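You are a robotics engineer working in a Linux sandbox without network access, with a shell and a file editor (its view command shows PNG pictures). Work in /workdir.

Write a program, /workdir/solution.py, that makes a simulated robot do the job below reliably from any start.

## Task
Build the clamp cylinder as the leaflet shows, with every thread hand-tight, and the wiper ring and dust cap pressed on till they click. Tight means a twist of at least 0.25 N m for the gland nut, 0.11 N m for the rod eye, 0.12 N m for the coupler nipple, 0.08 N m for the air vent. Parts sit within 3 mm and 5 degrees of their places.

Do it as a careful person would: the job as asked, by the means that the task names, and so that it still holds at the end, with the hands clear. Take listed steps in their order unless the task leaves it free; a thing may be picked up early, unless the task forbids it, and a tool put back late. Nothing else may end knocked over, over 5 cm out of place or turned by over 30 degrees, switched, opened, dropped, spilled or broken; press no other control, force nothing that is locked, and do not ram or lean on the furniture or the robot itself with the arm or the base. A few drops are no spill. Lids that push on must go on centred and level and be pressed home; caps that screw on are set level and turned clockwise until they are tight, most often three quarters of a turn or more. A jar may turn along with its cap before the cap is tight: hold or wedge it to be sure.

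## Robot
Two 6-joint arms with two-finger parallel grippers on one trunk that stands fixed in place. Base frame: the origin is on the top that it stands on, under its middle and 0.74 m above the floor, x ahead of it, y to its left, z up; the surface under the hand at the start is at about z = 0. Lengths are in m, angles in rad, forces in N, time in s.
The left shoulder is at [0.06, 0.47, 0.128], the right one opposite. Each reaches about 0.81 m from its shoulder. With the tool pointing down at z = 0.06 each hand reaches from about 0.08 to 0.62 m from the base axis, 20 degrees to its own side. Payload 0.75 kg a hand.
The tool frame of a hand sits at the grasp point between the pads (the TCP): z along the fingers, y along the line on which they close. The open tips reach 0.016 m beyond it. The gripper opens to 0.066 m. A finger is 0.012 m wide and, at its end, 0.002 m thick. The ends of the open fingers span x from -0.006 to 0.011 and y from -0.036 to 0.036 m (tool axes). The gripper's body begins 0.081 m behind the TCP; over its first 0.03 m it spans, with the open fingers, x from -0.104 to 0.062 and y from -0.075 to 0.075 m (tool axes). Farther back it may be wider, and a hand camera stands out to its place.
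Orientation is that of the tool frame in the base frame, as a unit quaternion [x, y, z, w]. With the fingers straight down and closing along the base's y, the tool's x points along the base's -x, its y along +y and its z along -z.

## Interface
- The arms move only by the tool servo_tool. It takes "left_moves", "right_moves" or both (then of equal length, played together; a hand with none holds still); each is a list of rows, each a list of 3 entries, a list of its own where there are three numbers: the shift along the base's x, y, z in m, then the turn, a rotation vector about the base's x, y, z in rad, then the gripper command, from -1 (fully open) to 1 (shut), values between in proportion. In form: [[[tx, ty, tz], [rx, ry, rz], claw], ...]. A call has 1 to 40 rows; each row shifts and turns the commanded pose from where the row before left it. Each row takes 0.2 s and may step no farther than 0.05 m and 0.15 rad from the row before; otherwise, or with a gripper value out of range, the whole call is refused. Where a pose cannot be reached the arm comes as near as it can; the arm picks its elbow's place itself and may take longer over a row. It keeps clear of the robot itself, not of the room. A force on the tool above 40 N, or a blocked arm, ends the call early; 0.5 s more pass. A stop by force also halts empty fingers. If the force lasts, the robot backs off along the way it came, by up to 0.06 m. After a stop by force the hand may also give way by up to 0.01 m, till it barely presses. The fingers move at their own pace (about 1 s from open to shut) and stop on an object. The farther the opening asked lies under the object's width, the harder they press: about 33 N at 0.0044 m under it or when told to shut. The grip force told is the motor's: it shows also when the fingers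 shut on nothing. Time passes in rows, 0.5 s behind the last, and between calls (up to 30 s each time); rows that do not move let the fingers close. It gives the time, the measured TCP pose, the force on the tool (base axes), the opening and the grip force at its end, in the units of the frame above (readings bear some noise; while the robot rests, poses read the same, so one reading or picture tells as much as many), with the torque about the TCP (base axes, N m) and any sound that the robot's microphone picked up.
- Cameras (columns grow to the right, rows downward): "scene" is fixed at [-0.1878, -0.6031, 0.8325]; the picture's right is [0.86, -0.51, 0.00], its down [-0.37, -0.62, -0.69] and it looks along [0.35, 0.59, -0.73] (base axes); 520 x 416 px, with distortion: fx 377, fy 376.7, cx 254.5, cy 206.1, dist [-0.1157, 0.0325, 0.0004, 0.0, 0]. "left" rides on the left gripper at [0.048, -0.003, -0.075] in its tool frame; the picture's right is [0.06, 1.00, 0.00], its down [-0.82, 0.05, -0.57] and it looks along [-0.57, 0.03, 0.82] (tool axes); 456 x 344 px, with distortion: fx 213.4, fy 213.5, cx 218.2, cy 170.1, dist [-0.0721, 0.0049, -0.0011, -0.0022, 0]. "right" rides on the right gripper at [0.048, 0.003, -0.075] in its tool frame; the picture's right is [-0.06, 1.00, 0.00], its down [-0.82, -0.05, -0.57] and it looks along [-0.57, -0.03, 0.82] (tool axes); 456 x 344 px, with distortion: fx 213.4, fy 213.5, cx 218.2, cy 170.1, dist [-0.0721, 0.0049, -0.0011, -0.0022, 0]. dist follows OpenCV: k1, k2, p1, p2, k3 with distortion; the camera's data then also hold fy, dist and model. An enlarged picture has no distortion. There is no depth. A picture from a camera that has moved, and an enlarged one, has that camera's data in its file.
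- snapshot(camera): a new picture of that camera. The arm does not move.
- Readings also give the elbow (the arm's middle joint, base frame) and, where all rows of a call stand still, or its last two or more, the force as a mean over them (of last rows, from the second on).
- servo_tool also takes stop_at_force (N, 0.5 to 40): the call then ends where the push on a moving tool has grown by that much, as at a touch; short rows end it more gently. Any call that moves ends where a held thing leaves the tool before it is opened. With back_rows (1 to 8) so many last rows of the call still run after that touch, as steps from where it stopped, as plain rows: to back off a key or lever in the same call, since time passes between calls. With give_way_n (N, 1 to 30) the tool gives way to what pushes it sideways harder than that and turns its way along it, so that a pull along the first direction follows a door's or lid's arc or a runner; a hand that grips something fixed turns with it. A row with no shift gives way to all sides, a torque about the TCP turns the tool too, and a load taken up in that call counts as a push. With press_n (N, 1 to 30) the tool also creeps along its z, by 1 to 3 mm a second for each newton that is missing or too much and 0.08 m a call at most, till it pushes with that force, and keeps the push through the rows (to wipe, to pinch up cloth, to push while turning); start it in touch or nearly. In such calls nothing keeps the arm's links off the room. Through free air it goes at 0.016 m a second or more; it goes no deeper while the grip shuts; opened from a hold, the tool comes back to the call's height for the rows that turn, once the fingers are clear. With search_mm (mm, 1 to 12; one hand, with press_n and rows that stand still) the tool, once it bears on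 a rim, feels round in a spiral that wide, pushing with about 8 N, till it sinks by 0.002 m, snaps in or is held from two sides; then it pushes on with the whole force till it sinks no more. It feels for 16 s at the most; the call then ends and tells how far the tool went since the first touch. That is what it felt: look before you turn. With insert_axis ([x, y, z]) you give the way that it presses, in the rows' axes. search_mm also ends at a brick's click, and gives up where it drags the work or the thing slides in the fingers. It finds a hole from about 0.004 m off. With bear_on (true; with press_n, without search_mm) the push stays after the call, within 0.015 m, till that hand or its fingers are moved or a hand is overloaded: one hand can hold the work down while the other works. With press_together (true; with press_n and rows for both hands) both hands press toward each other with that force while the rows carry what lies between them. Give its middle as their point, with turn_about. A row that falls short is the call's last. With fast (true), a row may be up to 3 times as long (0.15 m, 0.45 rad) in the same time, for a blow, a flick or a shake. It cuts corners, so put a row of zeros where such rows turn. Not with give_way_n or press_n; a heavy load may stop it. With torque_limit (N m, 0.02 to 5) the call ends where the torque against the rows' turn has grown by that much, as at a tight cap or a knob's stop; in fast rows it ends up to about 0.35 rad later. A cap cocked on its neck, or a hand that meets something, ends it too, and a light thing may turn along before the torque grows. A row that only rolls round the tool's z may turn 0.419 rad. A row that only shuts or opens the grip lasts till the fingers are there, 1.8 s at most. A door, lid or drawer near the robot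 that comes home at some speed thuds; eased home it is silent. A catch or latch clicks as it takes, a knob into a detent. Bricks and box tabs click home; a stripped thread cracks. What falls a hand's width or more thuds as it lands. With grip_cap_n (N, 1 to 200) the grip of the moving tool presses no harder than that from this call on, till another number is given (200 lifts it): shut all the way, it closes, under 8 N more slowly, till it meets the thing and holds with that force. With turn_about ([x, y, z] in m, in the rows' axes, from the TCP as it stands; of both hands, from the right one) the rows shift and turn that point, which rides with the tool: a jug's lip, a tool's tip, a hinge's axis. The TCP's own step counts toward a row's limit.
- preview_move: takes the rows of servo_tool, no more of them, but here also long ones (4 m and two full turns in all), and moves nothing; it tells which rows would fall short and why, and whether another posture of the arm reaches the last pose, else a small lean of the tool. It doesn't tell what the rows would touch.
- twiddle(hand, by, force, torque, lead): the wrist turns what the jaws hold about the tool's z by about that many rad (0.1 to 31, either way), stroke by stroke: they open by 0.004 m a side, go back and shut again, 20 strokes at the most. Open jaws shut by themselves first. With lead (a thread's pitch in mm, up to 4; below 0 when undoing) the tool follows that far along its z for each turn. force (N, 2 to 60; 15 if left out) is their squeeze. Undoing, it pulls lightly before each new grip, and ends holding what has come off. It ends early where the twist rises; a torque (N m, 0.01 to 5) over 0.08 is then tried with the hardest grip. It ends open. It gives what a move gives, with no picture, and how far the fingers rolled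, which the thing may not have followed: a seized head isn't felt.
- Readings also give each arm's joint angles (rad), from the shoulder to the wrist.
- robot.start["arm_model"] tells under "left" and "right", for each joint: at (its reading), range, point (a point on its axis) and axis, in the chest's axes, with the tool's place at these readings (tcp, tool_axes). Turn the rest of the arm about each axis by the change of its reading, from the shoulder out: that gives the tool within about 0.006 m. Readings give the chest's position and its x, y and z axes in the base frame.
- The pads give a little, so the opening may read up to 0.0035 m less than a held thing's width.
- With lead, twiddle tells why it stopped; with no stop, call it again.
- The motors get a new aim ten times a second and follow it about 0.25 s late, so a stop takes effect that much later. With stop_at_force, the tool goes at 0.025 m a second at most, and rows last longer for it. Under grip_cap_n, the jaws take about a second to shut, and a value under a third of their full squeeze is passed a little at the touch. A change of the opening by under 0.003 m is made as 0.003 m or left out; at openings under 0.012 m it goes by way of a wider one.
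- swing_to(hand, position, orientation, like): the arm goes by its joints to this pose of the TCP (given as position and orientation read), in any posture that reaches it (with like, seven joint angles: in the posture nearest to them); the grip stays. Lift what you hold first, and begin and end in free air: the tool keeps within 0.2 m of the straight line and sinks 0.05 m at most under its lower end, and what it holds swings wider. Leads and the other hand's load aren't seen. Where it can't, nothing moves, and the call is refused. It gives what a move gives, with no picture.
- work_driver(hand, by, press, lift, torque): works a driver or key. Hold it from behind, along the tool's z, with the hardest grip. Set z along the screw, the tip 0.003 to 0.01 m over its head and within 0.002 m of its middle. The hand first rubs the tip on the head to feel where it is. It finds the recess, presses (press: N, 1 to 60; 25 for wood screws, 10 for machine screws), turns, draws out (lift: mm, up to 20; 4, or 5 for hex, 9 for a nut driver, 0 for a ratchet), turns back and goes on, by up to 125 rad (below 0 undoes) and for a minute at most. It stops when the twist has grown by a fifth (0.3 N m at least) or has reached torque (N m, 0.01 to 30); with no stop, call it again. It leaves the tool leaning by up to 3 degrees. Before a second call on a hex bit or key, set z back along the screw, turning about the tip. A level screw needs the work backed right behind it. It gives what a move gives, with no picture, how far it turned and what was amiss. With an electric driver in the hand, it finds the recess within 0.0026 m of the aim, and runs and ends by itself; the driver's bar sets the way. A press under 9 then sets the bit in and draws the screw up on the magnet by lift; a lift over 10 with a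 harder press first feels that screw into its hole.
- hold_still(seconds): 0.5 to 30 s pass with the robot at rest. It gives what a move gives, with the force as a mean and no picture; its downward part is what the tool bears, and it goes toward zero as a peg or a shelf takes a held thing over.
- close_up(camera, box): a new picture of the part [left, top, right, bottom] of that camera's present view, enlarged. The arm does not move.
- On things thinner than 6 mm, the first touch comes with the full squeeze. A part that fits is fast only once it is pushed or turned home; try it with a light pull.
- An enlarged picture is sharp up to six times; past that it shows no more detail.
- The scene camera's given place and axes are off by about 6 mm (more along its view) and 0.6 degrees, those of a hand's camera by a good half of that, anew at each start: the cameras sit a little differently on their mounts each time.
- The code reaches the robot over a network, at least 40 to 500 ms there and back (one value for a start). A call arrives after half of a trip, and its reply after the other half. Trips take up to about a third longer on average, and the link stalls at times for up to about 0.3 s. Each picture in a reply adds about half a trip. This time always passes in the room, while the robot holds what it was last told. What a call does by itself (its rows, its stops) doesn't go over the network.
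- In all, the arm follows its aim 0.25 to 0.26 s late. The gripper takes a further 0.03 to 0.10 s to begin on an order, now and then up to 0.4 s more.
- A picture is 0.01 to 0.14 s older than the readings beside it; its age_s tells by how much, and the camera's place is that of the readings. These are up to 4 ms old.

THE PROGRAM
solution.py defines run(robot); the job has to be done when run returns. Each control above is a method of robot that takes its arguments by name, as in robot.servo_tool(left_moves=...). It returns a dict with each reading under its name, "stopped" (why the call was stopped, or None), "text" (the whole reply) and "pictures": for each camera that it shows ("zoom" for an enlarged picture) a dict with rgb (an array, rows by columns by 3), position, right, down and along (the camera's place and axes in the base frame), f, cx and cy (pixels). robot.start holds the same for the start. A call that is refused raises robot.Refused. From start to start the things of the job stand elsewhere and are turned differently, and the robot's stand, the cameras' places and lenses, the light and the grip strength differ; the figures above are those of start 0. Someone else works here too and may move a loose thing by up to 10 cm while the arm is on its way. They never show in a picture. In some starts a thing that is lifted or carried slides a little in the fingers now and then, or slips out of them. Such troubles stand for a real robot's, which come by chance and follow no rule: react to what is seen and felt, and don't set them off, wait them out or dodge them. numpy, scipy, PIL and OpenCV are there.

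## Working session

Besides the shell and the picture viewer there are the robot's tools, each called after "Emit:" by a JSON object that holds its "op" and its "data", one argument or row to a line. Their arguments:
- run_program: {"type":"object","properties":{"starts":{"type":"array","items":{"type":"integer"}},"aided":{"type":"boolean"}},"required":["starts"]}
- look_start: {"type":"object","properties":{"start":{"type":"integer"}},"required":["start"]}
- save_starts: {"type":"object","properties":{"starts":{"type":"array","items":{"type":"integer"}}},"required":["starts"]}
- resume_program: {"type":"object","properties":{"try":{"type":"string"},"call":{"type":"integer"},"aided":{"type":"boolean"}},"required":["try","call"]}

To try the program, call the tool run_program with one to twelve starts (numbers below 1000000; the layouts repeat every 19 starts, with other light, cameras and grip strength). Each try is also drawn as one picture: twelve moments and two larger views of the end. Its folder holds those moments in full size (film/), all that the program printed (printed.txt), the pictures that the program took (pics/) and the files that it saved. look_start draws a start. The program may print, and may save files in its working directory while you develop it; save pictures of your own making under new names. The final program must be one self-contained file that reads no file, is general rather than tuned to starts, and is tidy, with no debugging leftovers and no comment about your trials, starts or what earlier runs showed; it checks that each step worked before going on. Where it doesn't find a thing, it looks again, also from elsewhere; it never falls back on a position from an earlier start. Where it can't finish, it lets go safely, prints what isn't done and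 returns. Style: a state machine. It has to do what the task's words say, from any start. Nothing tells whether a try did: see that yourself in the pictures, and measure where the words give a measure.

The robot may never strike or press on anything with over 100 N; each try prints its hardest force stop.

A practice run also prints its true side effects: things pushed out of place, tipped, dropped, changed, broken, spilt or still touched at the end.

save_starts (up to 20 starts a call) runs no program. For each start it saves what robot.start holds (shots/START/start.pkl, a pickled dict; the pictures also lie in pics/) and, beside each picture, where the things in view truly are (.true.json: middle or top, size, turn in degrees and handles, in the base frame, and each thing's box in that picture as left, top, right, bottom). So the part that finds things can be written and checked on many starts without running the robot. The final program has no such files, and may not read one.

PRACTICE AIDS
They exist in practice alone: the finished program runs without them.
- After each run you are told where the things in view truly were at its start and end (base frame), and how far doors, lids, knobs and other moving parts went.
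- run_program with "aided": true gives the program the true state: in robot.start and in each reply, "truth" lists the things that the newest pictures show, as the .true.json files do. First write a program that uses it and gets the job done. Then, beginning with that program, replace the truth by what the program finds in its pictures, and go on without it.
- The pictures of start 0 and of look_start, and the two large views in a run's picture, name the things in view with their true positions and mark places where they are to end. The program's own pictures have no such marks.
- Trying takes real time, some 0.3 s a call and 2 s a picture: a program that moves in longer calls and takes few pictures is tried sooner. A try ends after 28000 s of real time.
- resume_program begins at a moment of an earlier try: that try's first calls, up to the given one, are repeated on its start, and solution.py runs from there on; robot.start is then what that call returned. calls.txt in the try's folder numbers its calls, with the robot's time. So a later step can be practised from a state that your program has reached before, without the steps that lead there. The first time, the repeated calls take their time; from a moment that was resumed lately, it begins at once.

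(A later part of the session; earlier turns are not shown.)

```bash
cd /workdir; cat src/60_things.py src/65_world.py
```

```text
# ---------------------------------------------------------------- things and their recognition

class Thing:
    """A thing of the job.  It is at a spot, on a parent (thing or arm), or lost.

    It can rest on the table at each of its tilts, in degrees and the likeliest first.
    """

    def __init__(self, name, tint, tilts=(0,), turned=False):
        self.name, self.tint, self.shape = name, tint, SHAPES[name]
        self.points = skin(self.shape, 4 * MM)
        low, high = self.points.min(0), self.points.max(0)
        self.centre, self.size = (low + high) / 2, high - low
        self.tilts, self.turned = np.radians(tilts), turned
        self.spot = self.parent = self.local = None
        self.last_seen = None

    def __str__(self):
        return self.name

    @property
    def pose(self):
        if self.parent is not None:
            return None if self.parent.pose is None else self.parent.pose @ self.local
        return self.spot.pose if self.spot else None

    @property
    def middle(self):
        return carry(self.pose, self.centre)

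    @property
    def body(self):
        return self.shape, self.pose

    def put_at(self, pose):
        self.spot, self.parent = Spot(pose), None

    def put_on(self, parent, local):
        self.spot, self.parent, self.local = None, parent, local

    def lose(self):
        self.last_seen = self.middle
        self.spot = self.parent = None

    def resting(self, middle, yaw, tilt):
        """Its pose on the table with its middle over a point."""
        rotation = rot(Z * yaw) @ rot(X * tilt)
        position = middle - rotation @ self.centre
        position[2] = -(self.points @ rotation[2]).min() if tilt else 0
        return frame(position, rotation)

    def ways_to_rest(self, middle, tilts):
        for tilt in tilts:
            alike = self.turned and abs(np.sin(tilt)) < 0.1
            for yaw in [0] if alike else np.arange(20) * PI / 10:
                yield self.resting(middle, yaw, tilt)

    def levelled(self, pose):
        """The resting pose nearest to a measured one."""
        tilt = self.tilts[np.argmin(abs(self.tilts - angle_between(pose[:3, 2], Z)))]
        yaw = heading(pose[:3, 2]) + PI / 2 if abs(np.sin(tilt)) > 0.1 else heading(pose[:3, 0])
        return self.resting(carry(pose, self.centre), yaw, tilt)


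class Part(Thing):
    """A thing to be mounted, with heights in mm.

    The pads hold it at its waist, and the finger tips reach deeper by depth.
    Its foot goes down over the port, past the rims, to where it enters; from
    there it falls, is pushed, or is screwed to its seat.
    """

    def __init__(self, name, tint, tilts, waist, depth, width, rims, entry, seat, port=(0, 0),
                 flats=0, squeeze=200, push=0, clicks=False, torque=0, pitch=0):
        super().__init__(name, tint, tilts, turned=not flats)
        self.waist, self.depth, self.width = waist * MM, depth * MM, width * MM
        self.rims, self.entry, self.seat = np.array(rims) * MM, entry * MM, seat * MM
        self.port = np.r_[port[:2], 0] * MM
        self.flats, self.squeeze = flats, squeeze
        self.push, self.clicks, self.torque, self.pitch = push, clicks, torque, pitch * MM
        self.sinks = not (push or torque) and entry - seat > 20

    def between_pads(self, local):
        """From where to where it reaches across the jaws, given its pose in the tool frame."""
        points = carry(local, self.points)
        across = points[points[:, 2] < max(TIP + 2 * MM, points[:, 2].min() + MM), 1]
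        return across.min(), across.max()


def parts_in_order():
    return [
        Part("air vent", "brass", (90, 0, 180), 14, 2.5, 17, [88], 84, 79.7, VENT_PORT,
             flats=6, torque=0.08, pitch=0.8),
        Part("coupler nipple", "grey", (90, 0, 180), 15.5, 3, 22, [54], 48, 43.2, NIPPLE_PORT,
             flats=6, torque=0.12, pitch=1.3),
        Part("dust cap", "red", (0, 180, 90), 12, 5, 23, [84], 70, 65, NIPPLE_PORT, push=30, clicks=True),
        Part("piston rod", "grey", (0, 95), 96, 6, 18, [112], 25, 24.5),
        Part("stop tube", "grey", (0, 90), 15, 6, 26, [183.5, 166], 104, 44.5),
        Part("return spring", "green", (0, 90), 26, 6, 35.4, [183.5, 112], 95, 44.5, squeeze=15),
        Part("guide bush", "brass", (0, 180, 77), 18, 5, 46, [183.5, 166, 112], 103, 98),
        Part("rod seal", "blue", (0, 90), 4, 2, 30, [183.5, 166], 122, 120, push=10),
        Part("gland nut", "grey", (0, 180, 90), 14, 6, 58, [183.5, 137, 120, 112], 105.5, 99.4,
             torque=0.25, pitch=1.5),
        Part("wiper ring", "grey", (0, 180, 90), 6, 2.5, 35, [183.5, 159], 135, 131, push=30, clicks=True),
        Part("rod eye", "grey", (97, 0), 35, 9, 16, [183.5], 175.5, 170.3, flats=2, push=24, torque=0.11, pitch=1.25)]


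def square(half, steps):
    return grid(*[np.linspace(-half, half, 2 * steps + 1)] * 2)


def match(view, thing, guesses, reach, spread, others):
    """The best fit of a thing near any of the guesses, which may be reach pixels off.

    Its quality runs up to 1 and joins the evidence of colour and edges.
    """
    def slide(pose, half, steps, edges):
        shifts = square(half, steps)
        merit = view.filling(thing.tint, (thing.shape, pose), others, shifts)
        if edges:
            _, pixels, normals = view.outline(thing.shape, pose, others)
            if len(pixels):
                merit = merit + view.agreement(pixels, normals, shifts, round(half / steps))
        middle = carry(pose, thing.centre)
        moved = view.on_level(view.project(middle) + shifts[merit.argmax()], middle[2])
        return merit.max(), frame(moved - middle) @ pose

    found = sorted((slide(pose, reach, 8, False) for pose in guesses), key=lambda f: -f[0])
    best = None
    for merit, pose in found[:4]:
        if merit < max(0.15, found[0][0] - 0.2):
            break
        scale = view.pixel_size(carry(pose, thing.centre))
        pose = slide(pose, max(reach / 5, 3 * MM / scale), 6, True)[1]
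        fit = Fit(view, thing.shape, pose, spread, others, reach=max(2 * MM, thing.size.max() / 25))
        filling = view.filling(thing.tint, (thing.shape, fit.pose), others, np.zeros((1, 2)))[0]
        fit.quality = np.sqrt(max(filling, 0) * max(fit.score, 0))
        if best is None or fit.quality > best.quality:
            best = fit
    return best


def best_fit(view, shape, guesses, spread, others, axes=np.eye(3)):
    """The best fit from any of the guesses, which come with the likeliest first."""
    best = None
    for count, guess in enumerate(guesses):
        fit = Fit(view, shape, guess, spread, others, axes, 3 * MM)
        if best is None or fit.score > best.score + 0.03:
            best = fit
        if best.score > 0.65 - 0.015 * count:
            break
    return best


def blobs(mask):
    """The pixels of each patch of a mask, the largest first."""
    count, labels = cv2.connectedComponents(mask.astype(np.uint8))
    sizes = np.bincount(labels.ravel())
    return [np.argwhere(labels == i)[:, ::-1]
            for i in sorted(range(1, count), key=lambda i: -sizes[i]) if sizes[i] > 20]


def grown(mask, pixels):
    return cv2.dilate(mask.astype(np.uint8), np.ones((2 * pixels + 1,) * 2, np.uint8)) > 0
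# ---------------------------------------------------------------- the table and all on it

class World:
    """Knows where things are, looks for them, and moves the arms among them."""

    def __init__(self, robot):
        self.link = Link(robot)
        self.arms = [Arm(self.link, side) for side in ("left", "right")]
        self.base, self.parts = Thing("cylinder body", "grey"), parts_in_order()
        self.things = [self.base, Thing("fitting holder", "wood")] + self.parts
        self.fixed = [(TRUNK, np.eye(4))] + [
            (ARM_FOOT, frame(arm.shoulder * [1, 1, 0])) for arm in self.arms]
        self.leaflet = None
        self.sightings, self.working = [], None

    def bodies(self, without=()):
        """All that is known to stand about, the arms and what they hold left out."""
        found = self.fixed + ([] if self.leaflet is None else [(SHAPES["leaflet"], self.leaflet)])
        return found + [thing.body for thing in self.things if thing.pose is not None
                        and thing not in without and thing.parent not in self.arms]

    def near(self, view, thing, place):
        """The bodies that may hide a thing at some place from a view."""
        load = self.load(view.arm)
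        found = [load.body] if load not in (None, thing) else []
        sight = np.linspace(place, view.pose[:3, 3], 15)
        for body in self.bodies([thing]):
            if clearance(sight, [body], 1.0) < thing.size.max() / 2 + 15 * MM:
                found.append(body)
        return found

    def lost(self):
        return [thing for thing in self.things if thing.spot is thing.parent is None]

    # looking

    def snapshot(self, arm):
        return View(self.link.call("snapshot", camera=arm.side)["pictures"][arm.side], arm)

    def close_up(self, arm, points, margin):
        """An enlarged view of some points and a margin around them."""
        lens = arm.lens
        seen = carry(inverse(arm.tool @ arm.mount), points)
        slopes = seen[:, :2] / np.maximum(seen[:, 2:], 0.02)
        slopes = slopes * (1 + lens["dist"][0] * np.minimum((slopes ** 2).sum(1, keepdims=True), 2))
        pixels = slopes * lens["f"] + [lens["cx"], lens["cy"]]
        size = np.array(np.shape(lens["rgb"])[1::-1])
        span = np.ptp(pixels, axis=0) + 2 * margin * lens["f"] / max(seen[:, 2].mean(), 0.02)
        half = size / 2 * np.clip((span / size).max(), 1 / 6, 0.95)
        middle = np.clip((pixels.min(0) + pixels.max(0)) / 2, half, size - half)
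        corners = [int(round(value)) for value in np.r_[middle - half, middle + half]]
        return View(self.link.call("close_up", camera=arm.side, box=corners)["pictures"]["zoom"], arm)

    def spread(self, arm):
        """How far a resting thing may seem to be from level and from the table."""
        count = len({tuple(s.q) for s in self.sightings if s.arm is arm})
        height, tilt = (1 * MM, 0.01) if count > 4 else (8 * MM, 0.05)
        return [5 * MM, 5 * MM, height, tilt, tilt, 0.15]

    def note(self, thing, fit):
        """Takes in a fit of a thing on the table."""
        pose = thing.levelled(fit.pose)
        doubt = 4 * MM + 5 * self.spread(fit.view.arm)[2]
        if thing.spot is None or norm(pose[:3, 3] - thing.pose[:3, 3]) > doubt \
                or norm(difference(pose, thing.pose)[3:]) > 0.3:
            thing.put_at(pose)
        if fit.score > 0.3:
            self.sightings.append(Sighting(fit, thing.spot))

    def inspect(self, arm):
        """Takes a picture, follows the known things in it and looks for the lost ones."""
        view = self.snapshot(arm)
        table = cv2.morphologyEx((view.tint("table") > 0.7).astype(np.uint8), cv2.MORPH_OPEN,
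                                 np.ones((7, 7), np.uint8))
        if not table.any():
            return view
        todo = cv2.fillConvexPoly(0 * table, cv2.convexHull(cv2.findNonZero(table)), 1) > 0
        held = [thing.body for thing in self.things if thing.parent is arm]
        robot = view.fingers() + held + self.fixed + arm.bodies(view.q)[3:]
        todo &= ~grown(view.cover(robot), 5)
        noted = []
        for tint in TINTS:
            queue = blobs(todo & (view.tint(tint) > 0.5))
            while queue:
                pixels = queue.pop(0)
                mask = np.zeros_like(todo)
                mask[pixels[:, 1], pixels[:, 0]] = True
                if table[grown(mask, 7) & ~grown(mask, 3)].mean() < 0.3 \
                        or np.percentile(view.tint(tint)[mask], 80) < 0.9:
                    continue
                thing, fit = self.identify(view, tint, pixels, noted)
                if thing:
                    noted.append(thing)
                    self.note(thing, fit)
                    todo &= ~grown(view.cover([(thing.shape, fit.pose)]), 2)
                    queue += blobs(mask & todo)
        calibrate(self.arms, self.sightings, 5)
        return view

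    def identify(self, view, tint, pixels, noted):
        """Which thing a patch of some tint shows, and its fit."""
        centre, reach = pixels.mean(0), np.ptp(pixels, axis=0).max() / 3 + 3
        spread, likely = self.spread(view.arm), []
        place = view.on_level(centre, 0.02)
        if unit(view.pose[:3, 3] - place)[2] < 0.6:
            return None, None
        for thing in self.things:
            if thing.tint == tint and thing not in noted and thing.parent is None:
                pose = thing.resting(view.on_level(centre, thing.centre[2]), 0, thing.tilts[0])
                if 0.3 < len(pixels) / max(view.cover([(thing.shape, pose)]).sum(), 1) < 3:
                    likely.append(thing)
        for thing in likely:
            if thing.spot:
                shift = view.on_level(centre, thing.middle[2]) - thing.middle
                if norm(shift) < 5 * spread[2] + thing.size.max() / 2:
                    fit = match(view, thing, [frame(shift) @ thing.pose], reach, spread,
                                self.near(view, thing, thing.middle))
                    if fit and fit.quality > 0.4:
                        return thing, fit
        if all(thing.spot for thing in likely):
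            return None, None
        close = self.close_up(view.arm, view.on_level(pixels, 0.02), 15 * MM)
        best = None, None
        for thing in likely:
            tilts = thing.tilts[:1] if thing.last_seen is None else thing.tilts
            guesses = []
            for pose in thing.ways_to_rest(place, tilts):
                middle = carry(pose, thing.centre)
                guesses.append(frame(view.on_level(centre, middle[2]) - middle) @ pose)
            fit = match(close, thing, guesses, reach * close.f / view.f, spread,
                        self.near(close, thing, place))
            if fit and fit.quality > (best[1].quality if best[1] else 0.5):
                best = thing, fit
        return best

    def measure(self, arm, thing):
        """Takes a close look at a thing on the table; tells whether it is still there."""
        view = self.close_up(arm, carry(thing.pose, thing.points), 8 * MM)
        fit = match(view, thing, [thing.pose], 6 * MM / view.pixel_size(thing.middle),
                    self.spread(arm), self.near(view, thing, thing.middle))
        if fit is None or fit.quality < 0.4:
            return False
        self.note(thing, fit)
        calibrate(self.arms, self.sightings)
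        return True

    def measure_held(self, arm, part):
        """Finds how a part sits in the fingers, where it may have slid; tells whether it shows."""
        view = self.close_up(arm, carry(part.pose, part.points), 10 * MM)
        slides = sorted(grid((0, 4, -4), (0, 4, 8, -4), (0, 0.3, -0.3)), key=lambda s: norm(s * [1, 1, 25]))
        guesses = [view.tool @ frame([x * MM, 0, TIP + z * MM], rot(Y * turn)) @ frame(-Z * TIP) @ part.local
                   for x, z, turn in slides]
        fit = best_fit(view, part.shape, guesses, [2 * MM, MM, 2 * MM, 0.03, 0.1, 0.1],
                       self.near(view, part, part.middle), view.tool[:3, :3])
        if fit.score > 0.25:
            part.local = inverse(view.tool) @ fit.pose
        return fit.score > 0.25

    def measure_mounted(self, arm, part):
        """Finds how high a part sits on its way to its seat; tells whether it shows."""
        height, yaw = part.local[2, 3], heading(part.local[:3, 0])
        heights = [height] + list(np.arange(part.seat, max(height, part.entry) + 5 * MM, 4 * MM))
        yaws = yaw + np.arange(0, 2 * PI / part.flats - 0.1, 0.26) if part.flats else [yaw]
        guesses = [self.base.pose @ frame(part.port + Z * height, rot(Z * yaw))
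                   for yaw in yaws for height in heights]
        view = self.close_up(arm, np.vstack([carry(pose, part.points) for pose in guesses]), 8 * MM)
        fit = best_fit(view, part.shape, guesses, [MM, MM, 3 * MM, 0.02, 0.02, 0.2],
                       self.near(view, part, part.middle))
        if fit.score > 0.3:
            part.local = inverse(self.base.pose) @ fit.pose
        return fit.score > 0.3

    def locate_leaflet(self, views):
        """Finds the leaflet as the patch of its size where no view shows the table."""
        xs, ys = np.arange(-0.1, 0.9, 4 * MM), np.arange(-0.75, 0.75, 4 * MM)
        cells = grid(xs, ys, [0.0])
        bare, shown = np.zeros(len(cells)), np.zeros(len(cells), bool)
        for view in views:
            pixels = view.project(cells)
            inside = view.contains(pixels) & (unit(view.pose[:3, 3] - cells)[:, 2] > 0.4)
            u, v = pixels[inside].round().astype(int).T
            bare[inside] += view.tint("table")[v, u] > 0.7
            shown[inside] |= ~grown(view.cover(view.fingers()), 5)[v, u]
        bare = np.minimum(bare / 2, 1).reshape(len(xs), -1).astype(np.float32)
        offsets, best = square(0.26, 65), (-np.inf, None)
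        for yaw in np.radians(np.arange(-130, -49, 2)):
            x, y = (offsets @ rot(Z * yaw)[:2, :2]).T
            foot = (abs(x) < 0.21) & (abs(y) < 0.096)
            rim = (abs(x) < 0.24) & (abs(y + 0.05) < 0.076) & ~foot
            kernel = (rim / rim.sum() - 4 * foot / foot.sum()).reshape(131, 131)
            merit = cv2.filter2D(bare, -1, kernel.astype(np.float32), borderType=cv2.BORDER_CONSTANT)
            if merit.max() > best[0]:
                best = merit.max(), frame(cells[merit.argmax()], rot(Z * yaw))
        self.leaflet = best[1]
        return best[0]

    def survey(self):
        """Looks over the whole table with both hands, which also calibrates them."""
        for arm in self.arms:
            arm.follow(arm.paced([arm.q, arm.aloft(arm.q[0], 0.28), arm.aloft(0, 0.25)], FAST))
        cells, views = self.table_cells(), []
        for arm in self.arms:
            wanted = np.where(cells[:, 1] * np.sign(arm.shoulder[1]) > -0.1, 1, 0.15)
            tour = list(itertools.islice(self.outlooks(arm, cells, wanted), 9))
            while tour:
                self.go(arm, tour.pop(np.argmin([abs(q - arm.q).max() for q in tour])))
                views.append(self.inspect(arm))
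        calibrate(self.arms, self.sightings, 5)
        self.locate_leaflet(views)

    def find(self, thing):
        """Looks for a lost thing, first around where it was last seen, then everywhere."""
        cells = self.table_cells()
        last = np.zeros(3) if thing.last_seen is None else thing.last_seen
        nearby = np.exp(-(norm((cells - last)[:, :2], axis=1) / 0.15) ** 2)
        for wanted, count in ((nearby, 3), (np.ones(len(cells)), 9)):
            for arm in sorted(self.arms, key=lambda arm: norm(arm.shoulder - last)):
                for q in itertools.islice(self.outlooks(arm, cells, wanted), count):
                    self.go(arm, q)
                    self.inspect(arm)
                    if thing.pose is not None:
                        return True
        return False

    def table_cells(self):
        cells = grid(np.arange(-0.06, 0.54, 0.03), np.arange(-0.57, 0.58, 0.03), [0.005])
        return cells[~hidden(cells, Z, [(shape, pose) for shape, pose in self.fixed[1:]])]

    def outlooks(self, arm, cells, wanted):
        """High postures, each chosen to show much of what the earlier ones did not."""
        view = View(arm.lens, arm)
        free, options, chosen = ~grown(view.cover(view.fingers()), 15), [], []
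        screens, inward = self.bodies(), -np.sign(arm.shoulder[1])
        for waist, radius, yaw, tilt in grid(np.radians(np.arange(-15, 80, 15)), (0.2, 0.28, 0.36, 0.44),
                                             np.radians(np.arange(-150, 151, 30)), (-0.35, 0, 0.3)):
            view.q = arm.aloft(waist * inward, radius, yaw, tilt)
            if view.q is None or arm.room(view.q, PALM_SKIN, [WALLS]) < 0.02 \
                    or clearance(carry(view.tool, PALM_SKIN), self.fixed, 0.06) < 0.05:
                continue
            pixels, eye = view.project(cells), view.pose[:3, 3]
            shown = view.contains(pixels, 25) & (unit(eye - cells)[:, 2] > 0.75)
            shown[shown] = free[tuple(pixels[shown, ::-1].astype(int).T)]
            options.append((view.q, eye, shown))
        while options:
            q = chosen[-1] if chosen else arm.q
            merits = [(wanted[shown] ** 2).sum() / (1 + 0.1 * abs(option - q).max())
                      * (1 + 0.4 * min([1.5] + [abs(option - old)[3:].max() for old in chosen]))
                      for option, _, shown in options]
            q, eye, shown = options.pop(np.argmax(merits))
            shown[shown] = ~hidden(cells[shown], eye, screens)
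            wanted = np.where(shown, 0.4 * wanted, wanted)
            chosen.append(q)
            yield q

    # moving

    def load(self, arm):
        return next((thing for thing in self.things if thing.parent is arm), None)

    def obstacles(self, arm, without=()):
        others = [body for other in self.arms if other is not arm for body in other.bodies(other.q)]
        return self.bodies(without) + others + [WALLS]

    def room(self, arm, q, obstacles):
        """How much room the arm and its load have at a posture, up to 3 cm."""
        points, load = hand_skin(arm.gap), self.load(arm)
        if load:
            points = np.vstack([points, carry(load.local, load.points)])
        floor = max([0] + [thing.size.max() for thing in self.lost()])
        if self.leaflet is None or self.base.pose is None:
            floor = 0.265
        return min(arm.room(q, points, obstacles), carry(arm.tool_at(q), points)[:, 2].min() - floor)

    def route(self, arm, goal):
        """Joint vectors that lead to a goal by the shortest way with room to spare."""
        obstacles, start = self.obstacles(arm), arm.q
        ends = min(self.room(arm, q, obstacles) for q in (start, goal))
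        best = np.inf, None
        for height, radius in ((0, 1), (0.09, 1), (0.14, 1), (0.19, 1), (0.24, 1), (0.31, 1),
                               (0.31, 0.36), (0.33, 0.26)):
            up, down = (arm.rising(q, height, radius) for q in (start, goal))
            count = 3 + int(abs(down[-1] - up[-1]) @ [25, 25, 25, 10, 10, 6])
            across = list(np.linspace(up[-1], down[-1], count))
            path = up + across[1:-1] + down[::-1]
            cost = abs(np.diff(path, axis=0) * [2, 2, 2, 1, 1, 0.3]).max(1).sum()
            if cost >= best[0]:
                continue
            tight = min(self.room(arm, q, obstacles) for q in across)
            least = min([tight] + [self.room(arm, q, obstacles) for q in up + down])
            cost += 150 * (0.03 - tight) + 1000 * max(0, min(8 * MM, ends) - least)
            if least > min(2 * MM, ends - 1.5 * MM) and cost < best[0]:
                best = cost, path
        if best[1] is None:
            raise Trouble("no free way for the arm")
        return best[1]

    def go(self, arm, goal):
        """Moves through free air to a posture, once the other arm is out of the way."""
        if self.working not in (None, arm):
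            self.park(self.working)
        self.working = arm
        for _ in range(3):
            stop = arm.follow(arm.paced(self.route(arm, goal), FAST))
            if stop:
                raise Trouble(stop)
            if norm(difference(arm.tool, arm.tool_at(goal)) * [1, 1, 1, .2, .2, .2]) < 0.025:
                return
        raise Trouble(f"the {arm.side} arm did not get there")

    def reach(self, arm, pose):
        q = arm.solve(pose, 0.03)
        if q is None:
            raise Trouble(f"out of the {arm.side} arm's reach")
        self.go(arm, q)

    def park(self, arm):
        self.go(arm, arm.aloft(0, 0.25))
```

```bash
cd /workdir; cat src/50_view.py src/55_calib.py src/30_shapes.py
```

```text
# ---------------------------------------------------------------- pictures

# Colours as log(red / green) and log(blue / green), less those of the table.
TINTS = {"grey": (-0.38, 0.11), "green": (-0.7, -0.25), "blue": (-0.55, 0.6), "red": (0.5, 0.03),
         "brass": (-0.1, -0.42), "wood": (-0.19, -0.16)}


class View:
    """One picture of a hand camera, free of distortion."""

    def __init__(self, picture, arm):
        rgb = np.asarray(picture["rgb"])
        self.f, self.middle = picture["f"], np.array([picture["cx"], picture["cy"]])
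        self.size = np.array(rgb.shape[1::-1])
        if "dist" in picture:
            lens = np.array([[self.f, 0, self.middle[0]], [0, picture["fy"], self.middle[1]], Z])
            ideal = np.array([[self.f, 0, self.middle[0]], [0, self.f, self.middle[1]], Z])
            rgb = cv2.undistort(rgb, lens, np.array(picture["dist"], float), None, ideal)
        self.rgb = rgb
        self.tones = cv2.GaussianBlur(np.sqrt(rgb.astype(np.float32) / 255), (0, 0), 0.8)
        self.arm, self.q, self.gap = arm, arm.q_of(picture), arm.gap
        self.slopes, self.tints = {}, {}
        logs = np.log(cv2.GaussianBlur(rgb.astype(np.float32), (0, 0), 0.8) + 4)
        colour = logs[..., ::2] - logs[..., 1:2]
        reddish = (abs(colour - [0.5, -0.17]) < 0.24).all(-1) & (rgb[..., 0] > 70)
        if "dist" in picture and reddish.mean() > 0.08:
            arm.table_colour = np.median(colour[reddish], axis=0)
        self.colour = (colour - arm.table_colour).astype(np.float32)

    @property
    def tool(self):
        return self.arm.tool_at(self.q)

    @property
    def pose(self):
        return self.tool @ self.arm.mount

    def fingers(self):
        tool = self.tool
        return [(shape, tool @ pose) for shape, pose in fingers(self.gap)]

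    def project(self, points):
        seen = carry(inverse(self.pose), points)
        return seen[..., :2] / np.maximum(seen[..., 2:], 2 * MM) * self.f + self.middle

    def rays(self, pixels):
        slopes = (np.asarray(pixels, float) - self.middle) / self.f
        return np.concatenate([slopes, np.ones_like(slopes[..., :1])], -1) @ self.pose[:3, :3].T

    def on_level(self, pixels, height):
        """Where the rays through some pixels meet a level plane."""
        rays, eye = self.rays(pixels), self.pose[:3, 3]
        return eye + rays * (height - eye[2]) / np.minimum(rays[..., 2:], -1e-3)

    def pixel_size(self, point):
        return carry(inverse(self.pose), point)[2] / self.f

    def contains(self, pixels, margin=4):
        return ((pixels > margin) & (pixels < self.size - 1 - margin)).all(-1)

    def tint(self, name):
        """How strongly each pixel shows a tint, from 0 to 1."""
        if name not in self.tints:
            if name == "table":
                strength = np.clip(2 - norm(self.colour, axis=-1) / 0.1, 0, 1)
            else:
                pure = np.array(TINTS[name])
                along = self.colour @ pure / (pure @ pure)
                aside = abs(self.colour @ [-pure[1], pure[0]]) / (pure @ pure)
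                strength = np.clip((along - 0.3) / 0.45, 0, 1) \
                    * np.clip((0.65 - aside / np.maximum(along, 0.3)) / 0.25, 0, 1)
            self.tints[name] = strength.astype(np.float32)
        return self.tints[name]

    def cover(self, bodies):
        """The mask of the pixels that the bodies cover."""
        mask = np.zeros(self.size[::-1], np.uint8)
        to_camera = inverse(self.pose)
        for shape, pose in bodies:
            for solid in shape:
                points = carry(pose, solid.points)
                points = points[carry(to_camera, points)[:, 2] > 5 * MM]
                if len(points) > 2 and not solid.cut:
                    corners = self.project(points).clip(-2e4, 2e4).round().astype(np.int32)
                    cv2.fillConvexPoly(mask, cv2.convexHull(corners), 1)
        return mask

    def outline(self, shape, pose, others=()):
        """The visible edge points of a body, with their pixels and normals."""
        eye = self.pose[:3, 3]
        spacing = max(1.2 * MM, 6 * self.pixel_size(pose[:3, 3]))
        edges = [solid.edges(carry(inverse(pose), eye), spacing) for solid in shape]
        points, directions = map(np.vstack, zip(*edges))
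        points, directions = carry(pose, points), directions @ pose[:3, :3].T
        pixels = self.project(points)
        tangents = self.project(points + directions * 0.1 * MM) - pixels
        shown = self.contains(pixels)
        shown[shown] = ~hidden(points[shown], eye, [(shape, pose), *self.fingers(), *others])
        return points[shown], pixels[shown], unit(tangents[shown] @ [[0, 1], [-1, 0]])

    def find_edges(self, pixels, normals, reach):
        """The offset of the best edge along each normal, and its weight."""
        half = int(np.ceil(2 * reach)) + 3
        offsets = np.arange(-half, half + 1) * 0.5
        profiles = 0
        for aside in (-1.5, 0, 1.5):
            probes = ((pixels + aside * normals @ [[0, 1], [-1, 0]])[:, None]
                      + normals[:, None] * offsets[:, None]).astype(np.float32)
            profiles = profiles + cv2.remap(self.tones, probes, None, cv2.INTER_LINEAR,
                                            borderMode=cv2.BORDER_REPLICATE) / 3
        slope = norm(profiles[:, 2:] - profiles[:, :-2], axis=2)
        before, here, after = slope[:, :-2], slope[:, 1:-1], slope[:, 2:]
        offsets = offsets[2:-2]
        merit = ((here >= after) & (here > before)) * np.minimum(here, 0.06) \
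            * np.exp(-0.5 * (offsets / (0.6 * reach)) ** 2)
        best = np.arange(len(pixels)), merit.argmax(1)
        bow = np.minimum(before[best] - 2 * here[best] + after[best], -1e-9)
        weights = np.clip((here[best] - 0.008) / 0.03, 0, 1) * (merit[best] > 0)
        shifts = np.clip(0.25 * (before[best] - after[best]) / bow, -0.5, 0.5)
        return offsets[best[1]] + shifts, weights

    def agreement(self, pixels, normals, shifts, blur):
        """For each shift, how well the picture's edges run along an outline (up to 1)."""
        if blur not in self.slopes:
            tones = cv2.GaussianBlur(self.tones, (0, 0), blur) if blur else self.tones
            dx, dy = (cv2.Sobel(tones, cv2.CV_32F, *d) * np.hypot(1, blur) / 8 for d in ((1, 0), (0, 1)))
            self.slopes[blur] = np.dstack([(dx * dx).sum(2), (dx * dy).sum(2), (dy * dy).sum(2)])
        probes = (shifts[:, None] + pixels).astype(np.float32)
        xx, xy, yy = np.moveaxis(cv2.remap(self.slopes[blur], probes, None, cv2.INTER_LINEAR), -1, 0)
        u, v = normals.T
        across = np.maximum(xx * u * u + 2 * xy * u * v + yy * v * v, 0)
        energy = xx + yy + 1e-9
        return ((2 * (across / energy) ** 2 - 0.75) / 1.25 * energy / (energy + 0.012 ** 2)).mean(1)

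    def filling(self, tint, body, others, shifts):
        """For each shift, how well a tint fills a body's silhouette and ends there (up to 1)."""
        inside, blocked = self.cover([body]), self.cover([*self.fingers(), *others])
        width = max(2.5, 0.14 * np.sqrt(inside.sum()))
        around = cv2.distanceTransform(1 - inside, cv2.DIST_L2, 3)
        means = []
        for mask in (inside > 0, (around > 1) & (around < 1 + width)):
            pixels = np.argwhere(mask & (blocked == 0))[:, ::-1]
            if len(pixels) < 10:
                return np.zeros(len(shifts))
            pixels = pixels[np.linspace(0, len(pixels) - 1, 199).astype(int)]
            probes = (shifts[:, None] + pixels).astype(np.float32)
            means.append(cv2.remap(self.tint(tint), probes, None, cv2.INTER_NEAREST).mean(1))
        return means[0] - means[1]


class Fit:
    """A body's pose, drawn onto the edges in a view.

    The spread tells how far the pose may be from the first guess: shifts along
    and turns about the given axes.
    """

    def __init__(self, view, shape, guess, spread, others=(), axes=np.eye(3), reach=2 * MM):
        self.view, self.pose, self.score, self.count = view, guess, 0.0, 0
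        scale = max(min(view.pixel_size(carry(guess, solid.centre)) for solid in shape), 0.02 * MM)
        prior = np.kron(np.eye(2), axes.T) / np.array(spread)[:, None]
        fine = max(1.5, 0.4 * MM / scale)
        for reach in np.geomspace(max(reach / scale, 2 * fine), fine, 5):
            points, pixels, normals = view.outline(shape, self.pose, others)
            if len(points) < 12:
                self.score = 0.0
                return
            offsets, weights = view.find_edges(pixels, normals, reach)
            jacobian = self.jacobian(points, normals)
            step, drift = np.zeros(6), prior @ difference(self.pose, guess)
            for _ in range(4):
                misses = jacobian @ step - offsets
                trust = weights / (1 + (4 * misses / reach) ** 2) / (0.8 * reach) ** 2
                self.hessian = jacobian.T @ (jacobian * trust[:, None])
                self.gradient = jacobian.T @ (trust * misses)
                change = np.linalg.solve(self.hessian + prior.T @ prior,
                                         -self.gradient - prior.T @ (drift + prior @ step))
                step += change
            self.gradient += self.hessian @ change
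            self.pose = nudged(self.pose, step)
        _, pixels, normals = view.outline(shape, self.pose, others)
        self.count = len(pixels)
        if self.count:
            self.score = view.agreement(pixels, normals, np.zeros((1, 2)), 0)[0]

    def jacobian(self, points, normals):
        """How a nudge of the pose moves the edge points along their normals."""
        camera = self.view.pose
        seen = carry(inverse(camera), points)
        pulls = np.c_[normals, -(normals * seen[:, :2]).sum(1) / seen[:, 2]]
        pulls = pulls * self.view.f / seen[:, 2:] @ camera[:3, :3].T
        return np.c_[pulls, np.cross(points - self.pose[:3, 3], pulls)]
# ---------------------------------------------------------------- calibration

class Spot:
    """Where a thing stands or lies on the table, for as long as it stays there."""

    def __init__(self, pose):
        self.pose = pose


class Sighting:
    """A fit of a thing at a spot, boiled down to a weighted measure of its pose."""

    def __init__(self, fit, spot):
        view = fit.view
        self.arm, self.q, self.camera = view.arm, view.q, view.pose
        self.spot, self.pose = spot, fit.pose
        ray = fit.pose[:3, 3] - self.camera[:3, 3]
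        sway = np.vstack([np.cross(np.eye(3), ray).T, np.eye(3)]) * 0.002
        doubt = sway @ sway.T + np.diag([0.3 * MM] * 3 + [0.01] * 3) ** 2
        doubt[:3, :3] += np.outer(ray, ray) * (0.004 + 0.02 / np.sqrt(fit.count)) ** 2
        soften = np.linalg.inv(np.eye(6) + fit.hessian @ doubt)
        values, vectors = np.linalg.eigh(soften @ fit.hessian)
        keep = values > 4
        self.root = vectors.T[keep] * np.sqrt(values[keep, None])
        self.bias = vectors.T[keep] @ soften @ fit.gradient / np.sqrt(values[keep])

    def linearised(self):
        """Its weighted miss, and how that changes with joints, mount and spot."""
        tool, points, axes = self.arm.chain(self.q + self.arm.offsets)
        camera, place = tool @ self.arm.mount, self.spot.pose[:3, 3]
        points = np.vstack([points, np.tile(camera[:3, 3], (3, 1))])
        axes = np.vstack([axes, tool[:3, :3].T])
        turning = -np.c_[np.cross(axes, place - points), axes].T
        shifting = -np.vstack([tool[:3, :3], np.zeros((3, 3))])
        change = np.c_[turning[:, :6], shifting, turning[:, 6:], np.eye(6)[:, [0, 1, 5]]]
        then = self.camera @ inverse(camera)
        miss = self.root @ difference(then @ self.spot.pose, self.pose) + self.bias
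        return miss, self.root @ np.kron(np.eye(2), then[:3, :3]) @ change


def calibrate(arms, sightings, rounds=3):
    """Adjusts joint offsets, camera mounts and spots to all the sightings."""
    spots = list(dict.fromkeys(sighting.spot for sighting in sightings))
    prior = np.repeat([0.03, 3 * MM, 0.005], [6, 3, 3]) ** -2.0
    first = 12 * len(arms)
    for _ in range(rounds if sightings else 0):
        state = np.concatenate([np.r_[arm.offsets, difference(arm.mount, arm.given_mount)]
                                for arm in arms] + [np.zeros(3 * len(spots))])
        hessian = np.diag(np.r_[np.tile(prior, len(arms)), np.tile([1, 1, 10], len(spots))])
        gradient = hessian @ state
        rows = [sighting.linearised() for sighting in sightings]
        usual = max(8, 3 * np.median([miss @ miss for miss, _ in rows]))
        for sighting, (miss, change) in zip(sightings, rows):
            which = np.r_[12 * arms.index(sighting.arm) + np.arange(12),
                          first + 3 * spots.index(sighting.spot) + np.arange(3)]
            weight = 1 / (1 + miss @ miss / usual)
            hessian[np.ix_(which, which)] += weight * change.T @ change
            gradient[which] += weight * change.T @ miss
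        step = np.linalg.solve(hessian, -gradient)
        for arm, part in zip(arms, step[:first].reshape(-1, 12)):
            arm.offsets, arm.mount = arm.offsets + part[:6], nudged(arm.mount, part[6:])
        for spot, (x, y, yaw) in zip(spots, step[first:].reshape(-1, 3)):
            spot.pose = nudged(spot.pose, np.array([x, y, 0, 0, 0, yaw]))
# ---------------------------------------------------------------- the things, in mm

VENT_PORT, NIPPLE_PORT = (-60, 0, 88), (74, 0, 54)
BARREL_TOP = 112 * MM
VENT_HOLE, NIPPLE_HOLE = (28, 0, 20), (-28, 0, 20)

SHAPES = {
    "cylinder body": [
        box((-61.8, 94.9), (-37.8, 37.8), (1.2, 11)),
        box((57, 91), (-17, 17), (12, 54)),
        box((-72, -20), (-12, 12), (67.1, 88)),
        Lathe([(25.9, 22), (25.9, 96.5), (23.4, 96.5), (23.4, 111.9)]),
        bore(20.8, 24.5, 111.9), bore(5.9, -12, 0, VENT_PORT), bore(7.5, -12, 0, NIPPLE_PORT),
        *(bore(5.4, 1, 12, (x, y, 0)) for x in (-50, 82) for y in (-27, 27))],
    "fitting holder": [
        box((-55, 55), (-26, 26), (0, 20)),
        bore(5.6, -15, 0, VENT_HOLE), bore(7.2, -15, 0, NIPPLE_HOLE)],
    "air vent": [
        Lathe([(3.5, 0), (4.8, 1.5), (4.8, 9)]), prism(6, 17, (9.3, 18.7)),
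        Lathe([(7, 19), (5.5, 30)])],
    "coupler nipple": [
        Lathe([(5, 0), (6.5, 1.5), (6.5, 10)]), prism(6, 22, (10.5, 20.7)),
        Lathe([(7.4, 21), (7.4, 28.3)]), Lathe([(6.3, 28.3), (6.3, 31.3)]),
        Lathe([(7.4, 31.3), (7.4, 36.8), (6.8, 38.4), (5.5, 40)]), bore(3, 39.5, 40)],
    "dust cap": [Lathe([(11.5, 0), (11.5, 21), (10, 22.6)]), bore(8, 0, 19)],
    "piston rod": [
        Lathe([(19.5, 0.5), (19.5, 18)]),
        Lathe([(9, 18), (9, 142.6), (6, 145), (6, 157), (4, 159)])],
    "stop tube": [Lathe([(13, 0.5), (13, 29.5)]), bore(9.5, 0.5, 29.5)],
    "return spring": [Lathe([(17.7, 1), (17.7, 52)]), bore(14.3, 1, 52)],
    "guide bush": [Lathe([(19.6, 0.5), (19.6, 14), (23, 14), (23, 21.6)]), bore(9.55, 0.5, 21.6)],
    "rod seal": [Lathe([(15, 0), (15, 8)]), bore(9.5, 0, 8)],
    "gland nut": [
        Lathe([(29, 0), (29, 28.4), (27, 32.9), (12.2, 32.9), (12.2, 39)]),
        bore(9.6, 29, 39), bore(24, 0, 29)],
    "wiper ring": [
        Lathe([(17.6, 0.3), (17.6, 10.1), (9.7, 11.8)]), bore(14, 0.3, 8), bore(9.55, 8, 11.8)],
    "rod eye": [
        Lathe([(12, 0), (12, 14.4), (8, 20)]), bore(6.5, 0, 13),
        Lathe([(15.4, -8), (16.9, -6.5), (16.9, 6.5), (15.4, 8)], (0, 0, 35), X * PI / 2),
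        bore(7.6, -8, 8, (0, 0, 35), X * PI / 2)],
    "leaflet": [Block([(x, y, z) for x in (-210, 210)
                       for y, z in ((-96, 0), (96, 0), (96, 265))])],
}

TRUNK = [
    Lathe([(51, 0), (51, 55), (42, 55), (42, 90)]),
    Lathe([(24, 0), (24, 700)], (20, 0, 30), -Y * 0.31)]
ARM_FOOT = [Lathe([(105, 0), (105, 11)]), Lathe([(67, 0), (67, 85)]), Lathe([(45, 85), (45, 160)]),
            box((-195, 0), (-50, 50), (0, 65))]
KEEP_OUT = [Lathe([(96, 0), (109, 40), (100, 80), (94, 120), (80, 160), (70, 195)])]
WALLS = ([box((620, 800), (-800, 800), (0, 700)), box((-400, 800), (655, 800), (0, 700)),
          box((-400, 800), (-800, -655), (0, 700))], np.eye(4))

FINGERS = [[Block([(x, side * y, z) for xs, ys, z in (
    ((-2.7, 8.6), (0, 2.2), 15.8), ((-18, 22), (2, 24), -44),
    ((-21, 25), (4, 24), -62), ((-16, 20), (5, 26), -81)) for x in xs for y in ys])]
    for side in (-1, 1)]
PALM = [
    box((-35, 35), (-75, 75), (-115, -81)),
    box((-118, -30), (-28, 28), (-150, -83)),
    box((30, 62), (-10, 10), (-115, -68)),
    box((-32, 32), (-32, 32), (-225, -115))]


def skin(shape, spacing):
    return np.vstack([solid.skin(spacing) for solid in shape if not solid.cut])


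FINGER_SKINS = [skin(finger, 5 * MM) for finger in FINGERS]
PALM_SKIN = skin(PALM, 12 * MM)
LINK = [Lathe([(38, 0), (38, 305)])]


def fingers(gap):
    """Both fingers as bodies in the tool frame."""
    return [(finger, frame(Y * side * gap / 2)) for finger, side in zip(FINGERS, (-1, 1))]


def hand_skin(gap):
    return np.vstack([PALM_SKIN, FINGER_SKINS[0] - Y * gap / 2, FINGER_SKINS[1] + Y * gap / 2])
```

```bash
cd /workdir; cat dev/rep.py dev/collect.py dev/drive.py; cat solution.py; ls dev; cat build.py
```

```text
"""offline replay of collected surveys"""
import sol,glob,json,time,sys,pickle
from sol import *
import harness
from harness import mm
def truth(d):
    k=int(d.split('start')[-1])%19;T={}
    for f in sorted(glob.glob(f'/workdir/shots/{k}/pics/*.true.json')):
        j=json.load(open(f))
        for t in (j if isinstance(j,list) else j.get('things',j)): T.setdefault(t['name'],t)
    return T
class Rep:
    class Refused(Exception): pass
    def __init__(s,L): s.start=L[0][3];s.n=0;s.nz=0
    def snapshot(s,camera): return s.cur
    def close_up(s,camera,box):
        s.nz+=1;p=s.cur['pictures'][camera];c=np.array([box[0]+box[2],box[1]+box[3]])/2
        def cost(z):
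            b=z[0];return norm(np.array([b[0]+b[2],b[1]+b[3]])/2-c)/(b[2]-b[0])+.3*abs(np.log((b[2]-b[0])/(box[2]-box[0])))
        if s.zooms:
            z=min(s.zooms,key=cost)
            if cost(z)<.55: return z[1]
        v=View(p,s.w.arms[camera=='right']);k=456/(box[2]-box[0])
        M=np.array([[k,0,-k*box[0]],[0,k,-k*box[1]]],float)
        return dict(s.cur,pictures={'zoom':dict({k:p[k] for k in('position','right','down','along')},rgb=cv2.warpAffine(v.rgb,M,(456,344),flags=cv2.INTER_CUBIC),f=v.f*k,cx=(v.middle[0]-box[0])*k,cy=(v.middle[1]-box[1])*k)})
def replay(d,each=None):
    L=harness.load(d);r=Rep(L);w=r.w=World(r);V=[]
    for i,(n,name,a,e) in enumerate(L):
        w.link.last.update(e)
        if name=='snapshot' and len(V)<18:
            r.cur=e;r.n=n;r.zooms=[]
            for x in L[i+1:]:
                if x[1]!='close_up': break
                r.zooms.append((x[2]['box'],x[3]))
            V.append(w.inspect(w.arms[a['camera']=='right']))
            if each: each(w,V[-1])
    return w,V,r
def report(d,w):
    T=truth(d);o=[]
    for t in w.things:
        if t.name not in T: continue
        tr=np.array((T[t.name].get('middle') or T[t.name].get('top'))[:2])
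        o.append(t.name.split()[-1][:4]+(':LOST' if t.pose is None else f"{'!!!' if norm(t.middle[:2]-tr)>.015 else ':'}{norm(t.middle[:2]-tr)*1e3:.0f}/{getattr(t,'trust',0):.2f}"))
    return ' '.join(o)
if __name__=='__main__':
    for d in sys.argv[1:]:
        t=time.time();w,V,r=replay(d);print(d[-11:],r.nz,'zooms',len(w.sightings),'sightings',round(time.time()-t),'s',report(d,w),flush=True)
"""survey with a close-up of every patch"""
from drive import *
def collect(robot):
    i0=sol.World.inspect
    def insp(w,arm):
        view=w.snapshot(arm);s0=w.snapshot;w.snapshot=lambda a:view
        c0=w.close_up;done=[]
        table=cv2.morphologyEx((view.tint("table")>.7).astype(np.uint8),cv2.MORPH_OPEN,np.ones((7,7),np.uint8))
        if table.any():
            todo=cv2.fillConvexPoly(0*table,cv2.convexHull(cv2.findNonZero(table)),1)>0
            todo&=~grown(view.cover(view.fingers()+w.fixed+arm.bodies(view.q)[3:]),5)
            for tint in TINTS:
                for px in blobs(todo&(view.tint(tint)>.5)):
                    mask=np.zeros_like(todo);mask[px[:,1],px[:,0]]=True
                    if table[grown(mask,7)&~grown(mask,3)].mean()<.3 or np.percentile(view.tint(tint)[mask],80)<.9: continue
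                    if unit(view.pose[:3,3]-view.on_level(px.mean(0),.02))[2]<.6 or len(px)>9000: continue
                    done.append((px.mean(0),c0(arm,view.on_level(px,.02),20*MM)))
        def cu(arm,points,margin):
            if not done: return view
            u=view.project(points).mean(0);return min(done,key=lambda d:norm(d[0]-u))[1]
        w.close_up=cu
        try: return i0(w,arm)
        finally: del w.close_up,w.snapshot
    sol.World.inspect=insp
    w=World(Logged(robot));w.survey()
"""dev wrapper: logs, checkpoints"""
import sol,pickle,glob,traceback,time
from sol import *
from harness import *
import harness
STATES='survey choose pick set_down insert fasten press screw regrip let_go check recover stop align'.split()
class Halt(Exception): pass
CFG={'stop':None}
def instrument():
    spy(sol)
    F0=sol.Fit
    for nm in('measure_held','measure_mounted'):
        def mk(nm,m0):
            def m(w,arm,part,*a,**k):
                fits=[]
                class F(F0):
                    def __init__(s,view,shape,guess,spread,others=(),*a,**k): F0.__init__(s,view,shape,guess,spread,others,*a,**k);s.o=others;fits.append(s)
                sol.Fit=F;old=part.local
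                try: r=m0(w,arm,part,*a,**k)
                finally: sol.Fit=F0
                n=w.link.robot.n
                log('  ',n,nm[8:].upper(),part,r,'e',[round(float(f.score),2) for f in fits],'n',[f.count for f in fits][:2],mm(part.local[:3,3]),'axis',mm(part.local[:3,2]),'change',mm(difference(part.local,old)))
                if fits: shot(fits[-1].view,[part.body],f"{n:04d} {nm[8:]} {part}",fits[-1].o)
                return r
            return m
        setattr(sol.World,nm,mk(nm,getattr(sol.World,nm)))
    for nm in STATES:
        if not hasattr(sol.Job,nm): continue
        def mk(nm,m0):
            def m(job):
                w=job.world;p=job.todo[0] if job.todo else None
                log(f"== {nm} {p} call {w.link.robot.n} t{w.link.last['time']:.0f}",'' if p is None or p.pose is None else f'{mm(p.pose[:3,3])} tilt {np.degrees(angle_between(p.pose[:3,2],Z)):.1f}')
                if nm in('choose','insert','fasten','set_down') or CFG.get('all'):
                    r=w.link.robot;w.link.robot=None;pickle.dump((r.n,job,nm),open(f"ck_{r.n:04d}_{nm}_{p.name.split()[-1] if p else ''}.pkl",'wb'));w.link.robot=r
                if CFG['stop'] and CFG['stop'](job,nm): raise Halt
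                t=time.process_time()
                try: r=m0(job)
                except Trouble as e: log('!! TROUBLE',nm,e);raise
                if nm=='choose' and job.grasp and job.todo: g=job.grasp;log(f'   plan {g.arm.side} yaw {g.yaw:.2f} lean {g.lean} turn {g.turn:.1f} ease {g.ease:.2f} gap {mm(g.gap)} mounts {job.mounts} cpu {time.process_time()-t:.1f}')
                return r
            m.__name__=nm
            return m
        setattr(sol.Job,nm,mk(nm,getattr(sol.Job,nm)))
    s0=sol.Arm.settle
    def st(a,G,*x,**k):
        n=a.link.robot.n;m=difference(a.tool,G);r=s0(a,G,*x,**k);log('     settled',r,mm(m),'->',mm(difference(a.tool,G)),'in',a.link.robot.n-n);return r
    sol.Arm.settle=st
    l0=sol.Job.lower
    def lo(j,h,*a,**k):
        r=l0(j,h,*a,**k);b=j.world.base;log('     lower to',mm(h),r,mm((inverse(b.pose)@j.part.pose)[:3,3]-j.part.port));return r
    sol.Job.lower=lo
def undo_test():
    t0=sol.Job.tighten;done=set()
    def t(j,options):
        r=t0(j,options);a=j.arm
        if r and j.part.name not in done:
            done.add(j.part.name);q0=a.q[5];T=[]
            while a.q[5]>q0-.16 and len(T)<30:
                a.roll(-.0125,.1,**options);T.append(f'{a.twist:.2f}@{(a.q[5]-q0)*1e3:.0f}')
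            log('UNDO',j.part,' '.join(T));a.roll(.08,.05,**options);r=t0(j,options)
        return r
    sol.Job.tighten=t
def job_for(robot,ck=None):
    if ck is None: return Job(Logged(robot)),None
    run,n=ck.split('/')
    n,job,nm=pickle.load(open(sorted(glob.glob(f'/workdir/runs/{run}*/ck_{int(n):04d}*.pkl'))[0],'rb'))
    w=job.world;w.link.robot=Logged(robot);w.link.robot.n=n;w.link.last.update(robot.start)
    for p,new in zip(w.parts,parts_in_order()):
        p.__dict__.update({k:v for k,v in new.__dict__.items() if k not in('spot','parent','local','last_seen')})
    for k,v in dict(levels=[],efforts=0).items(): job.__dict__.setdefault(k,v)
    for t in w.things: t.shape=SHAPES[t.name]
    return job,getattr(job,nm)
def drive(robot,ck=None,stop=None,then=None,pre=None):
    instrument();CFG['stop']=stop
    job,state=job_for(robot,ck)
    if pre: state=pre(job) or state
    try: job.run(state) if state else job.run()
    except Halt:
        CFG['stop']=None
        if then: then(job)
    return job
import sys; sys.path.insert(0,'/workdir/dev')
from collect import *
def run(robot):
    collect(robot)
__pycache__
collect.py
drive.py
ed.py
exp.py
fake.py
fitdata.py
harness.py
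kin.py
lab.py
plan_survey.py
rep.py
replay.py
shapefit.py
shapes.py
sol.py
summ.py
t1.py
t10.py
t11.py
t12.py
t13.py
t2.py
t20.py
t21.py
t22.py
t23.py
t24.py
t25.py
t26.py
t27.py
t28.py
t3.py
t30.py
t31.py
t4.py
t5.py
t6.py
t7.py
t8.py
t9.py
vis.py
xlib.py
import glob,sys
s='\n\n'.join(open(f).read() for f in sorted(glob.glob('/workdir/src/*.py')))
open('/workdir/dev/sol.py','w').write(s)
if 'final' in sys.argv: open('/workdir/solution.py','w').write(s)
```

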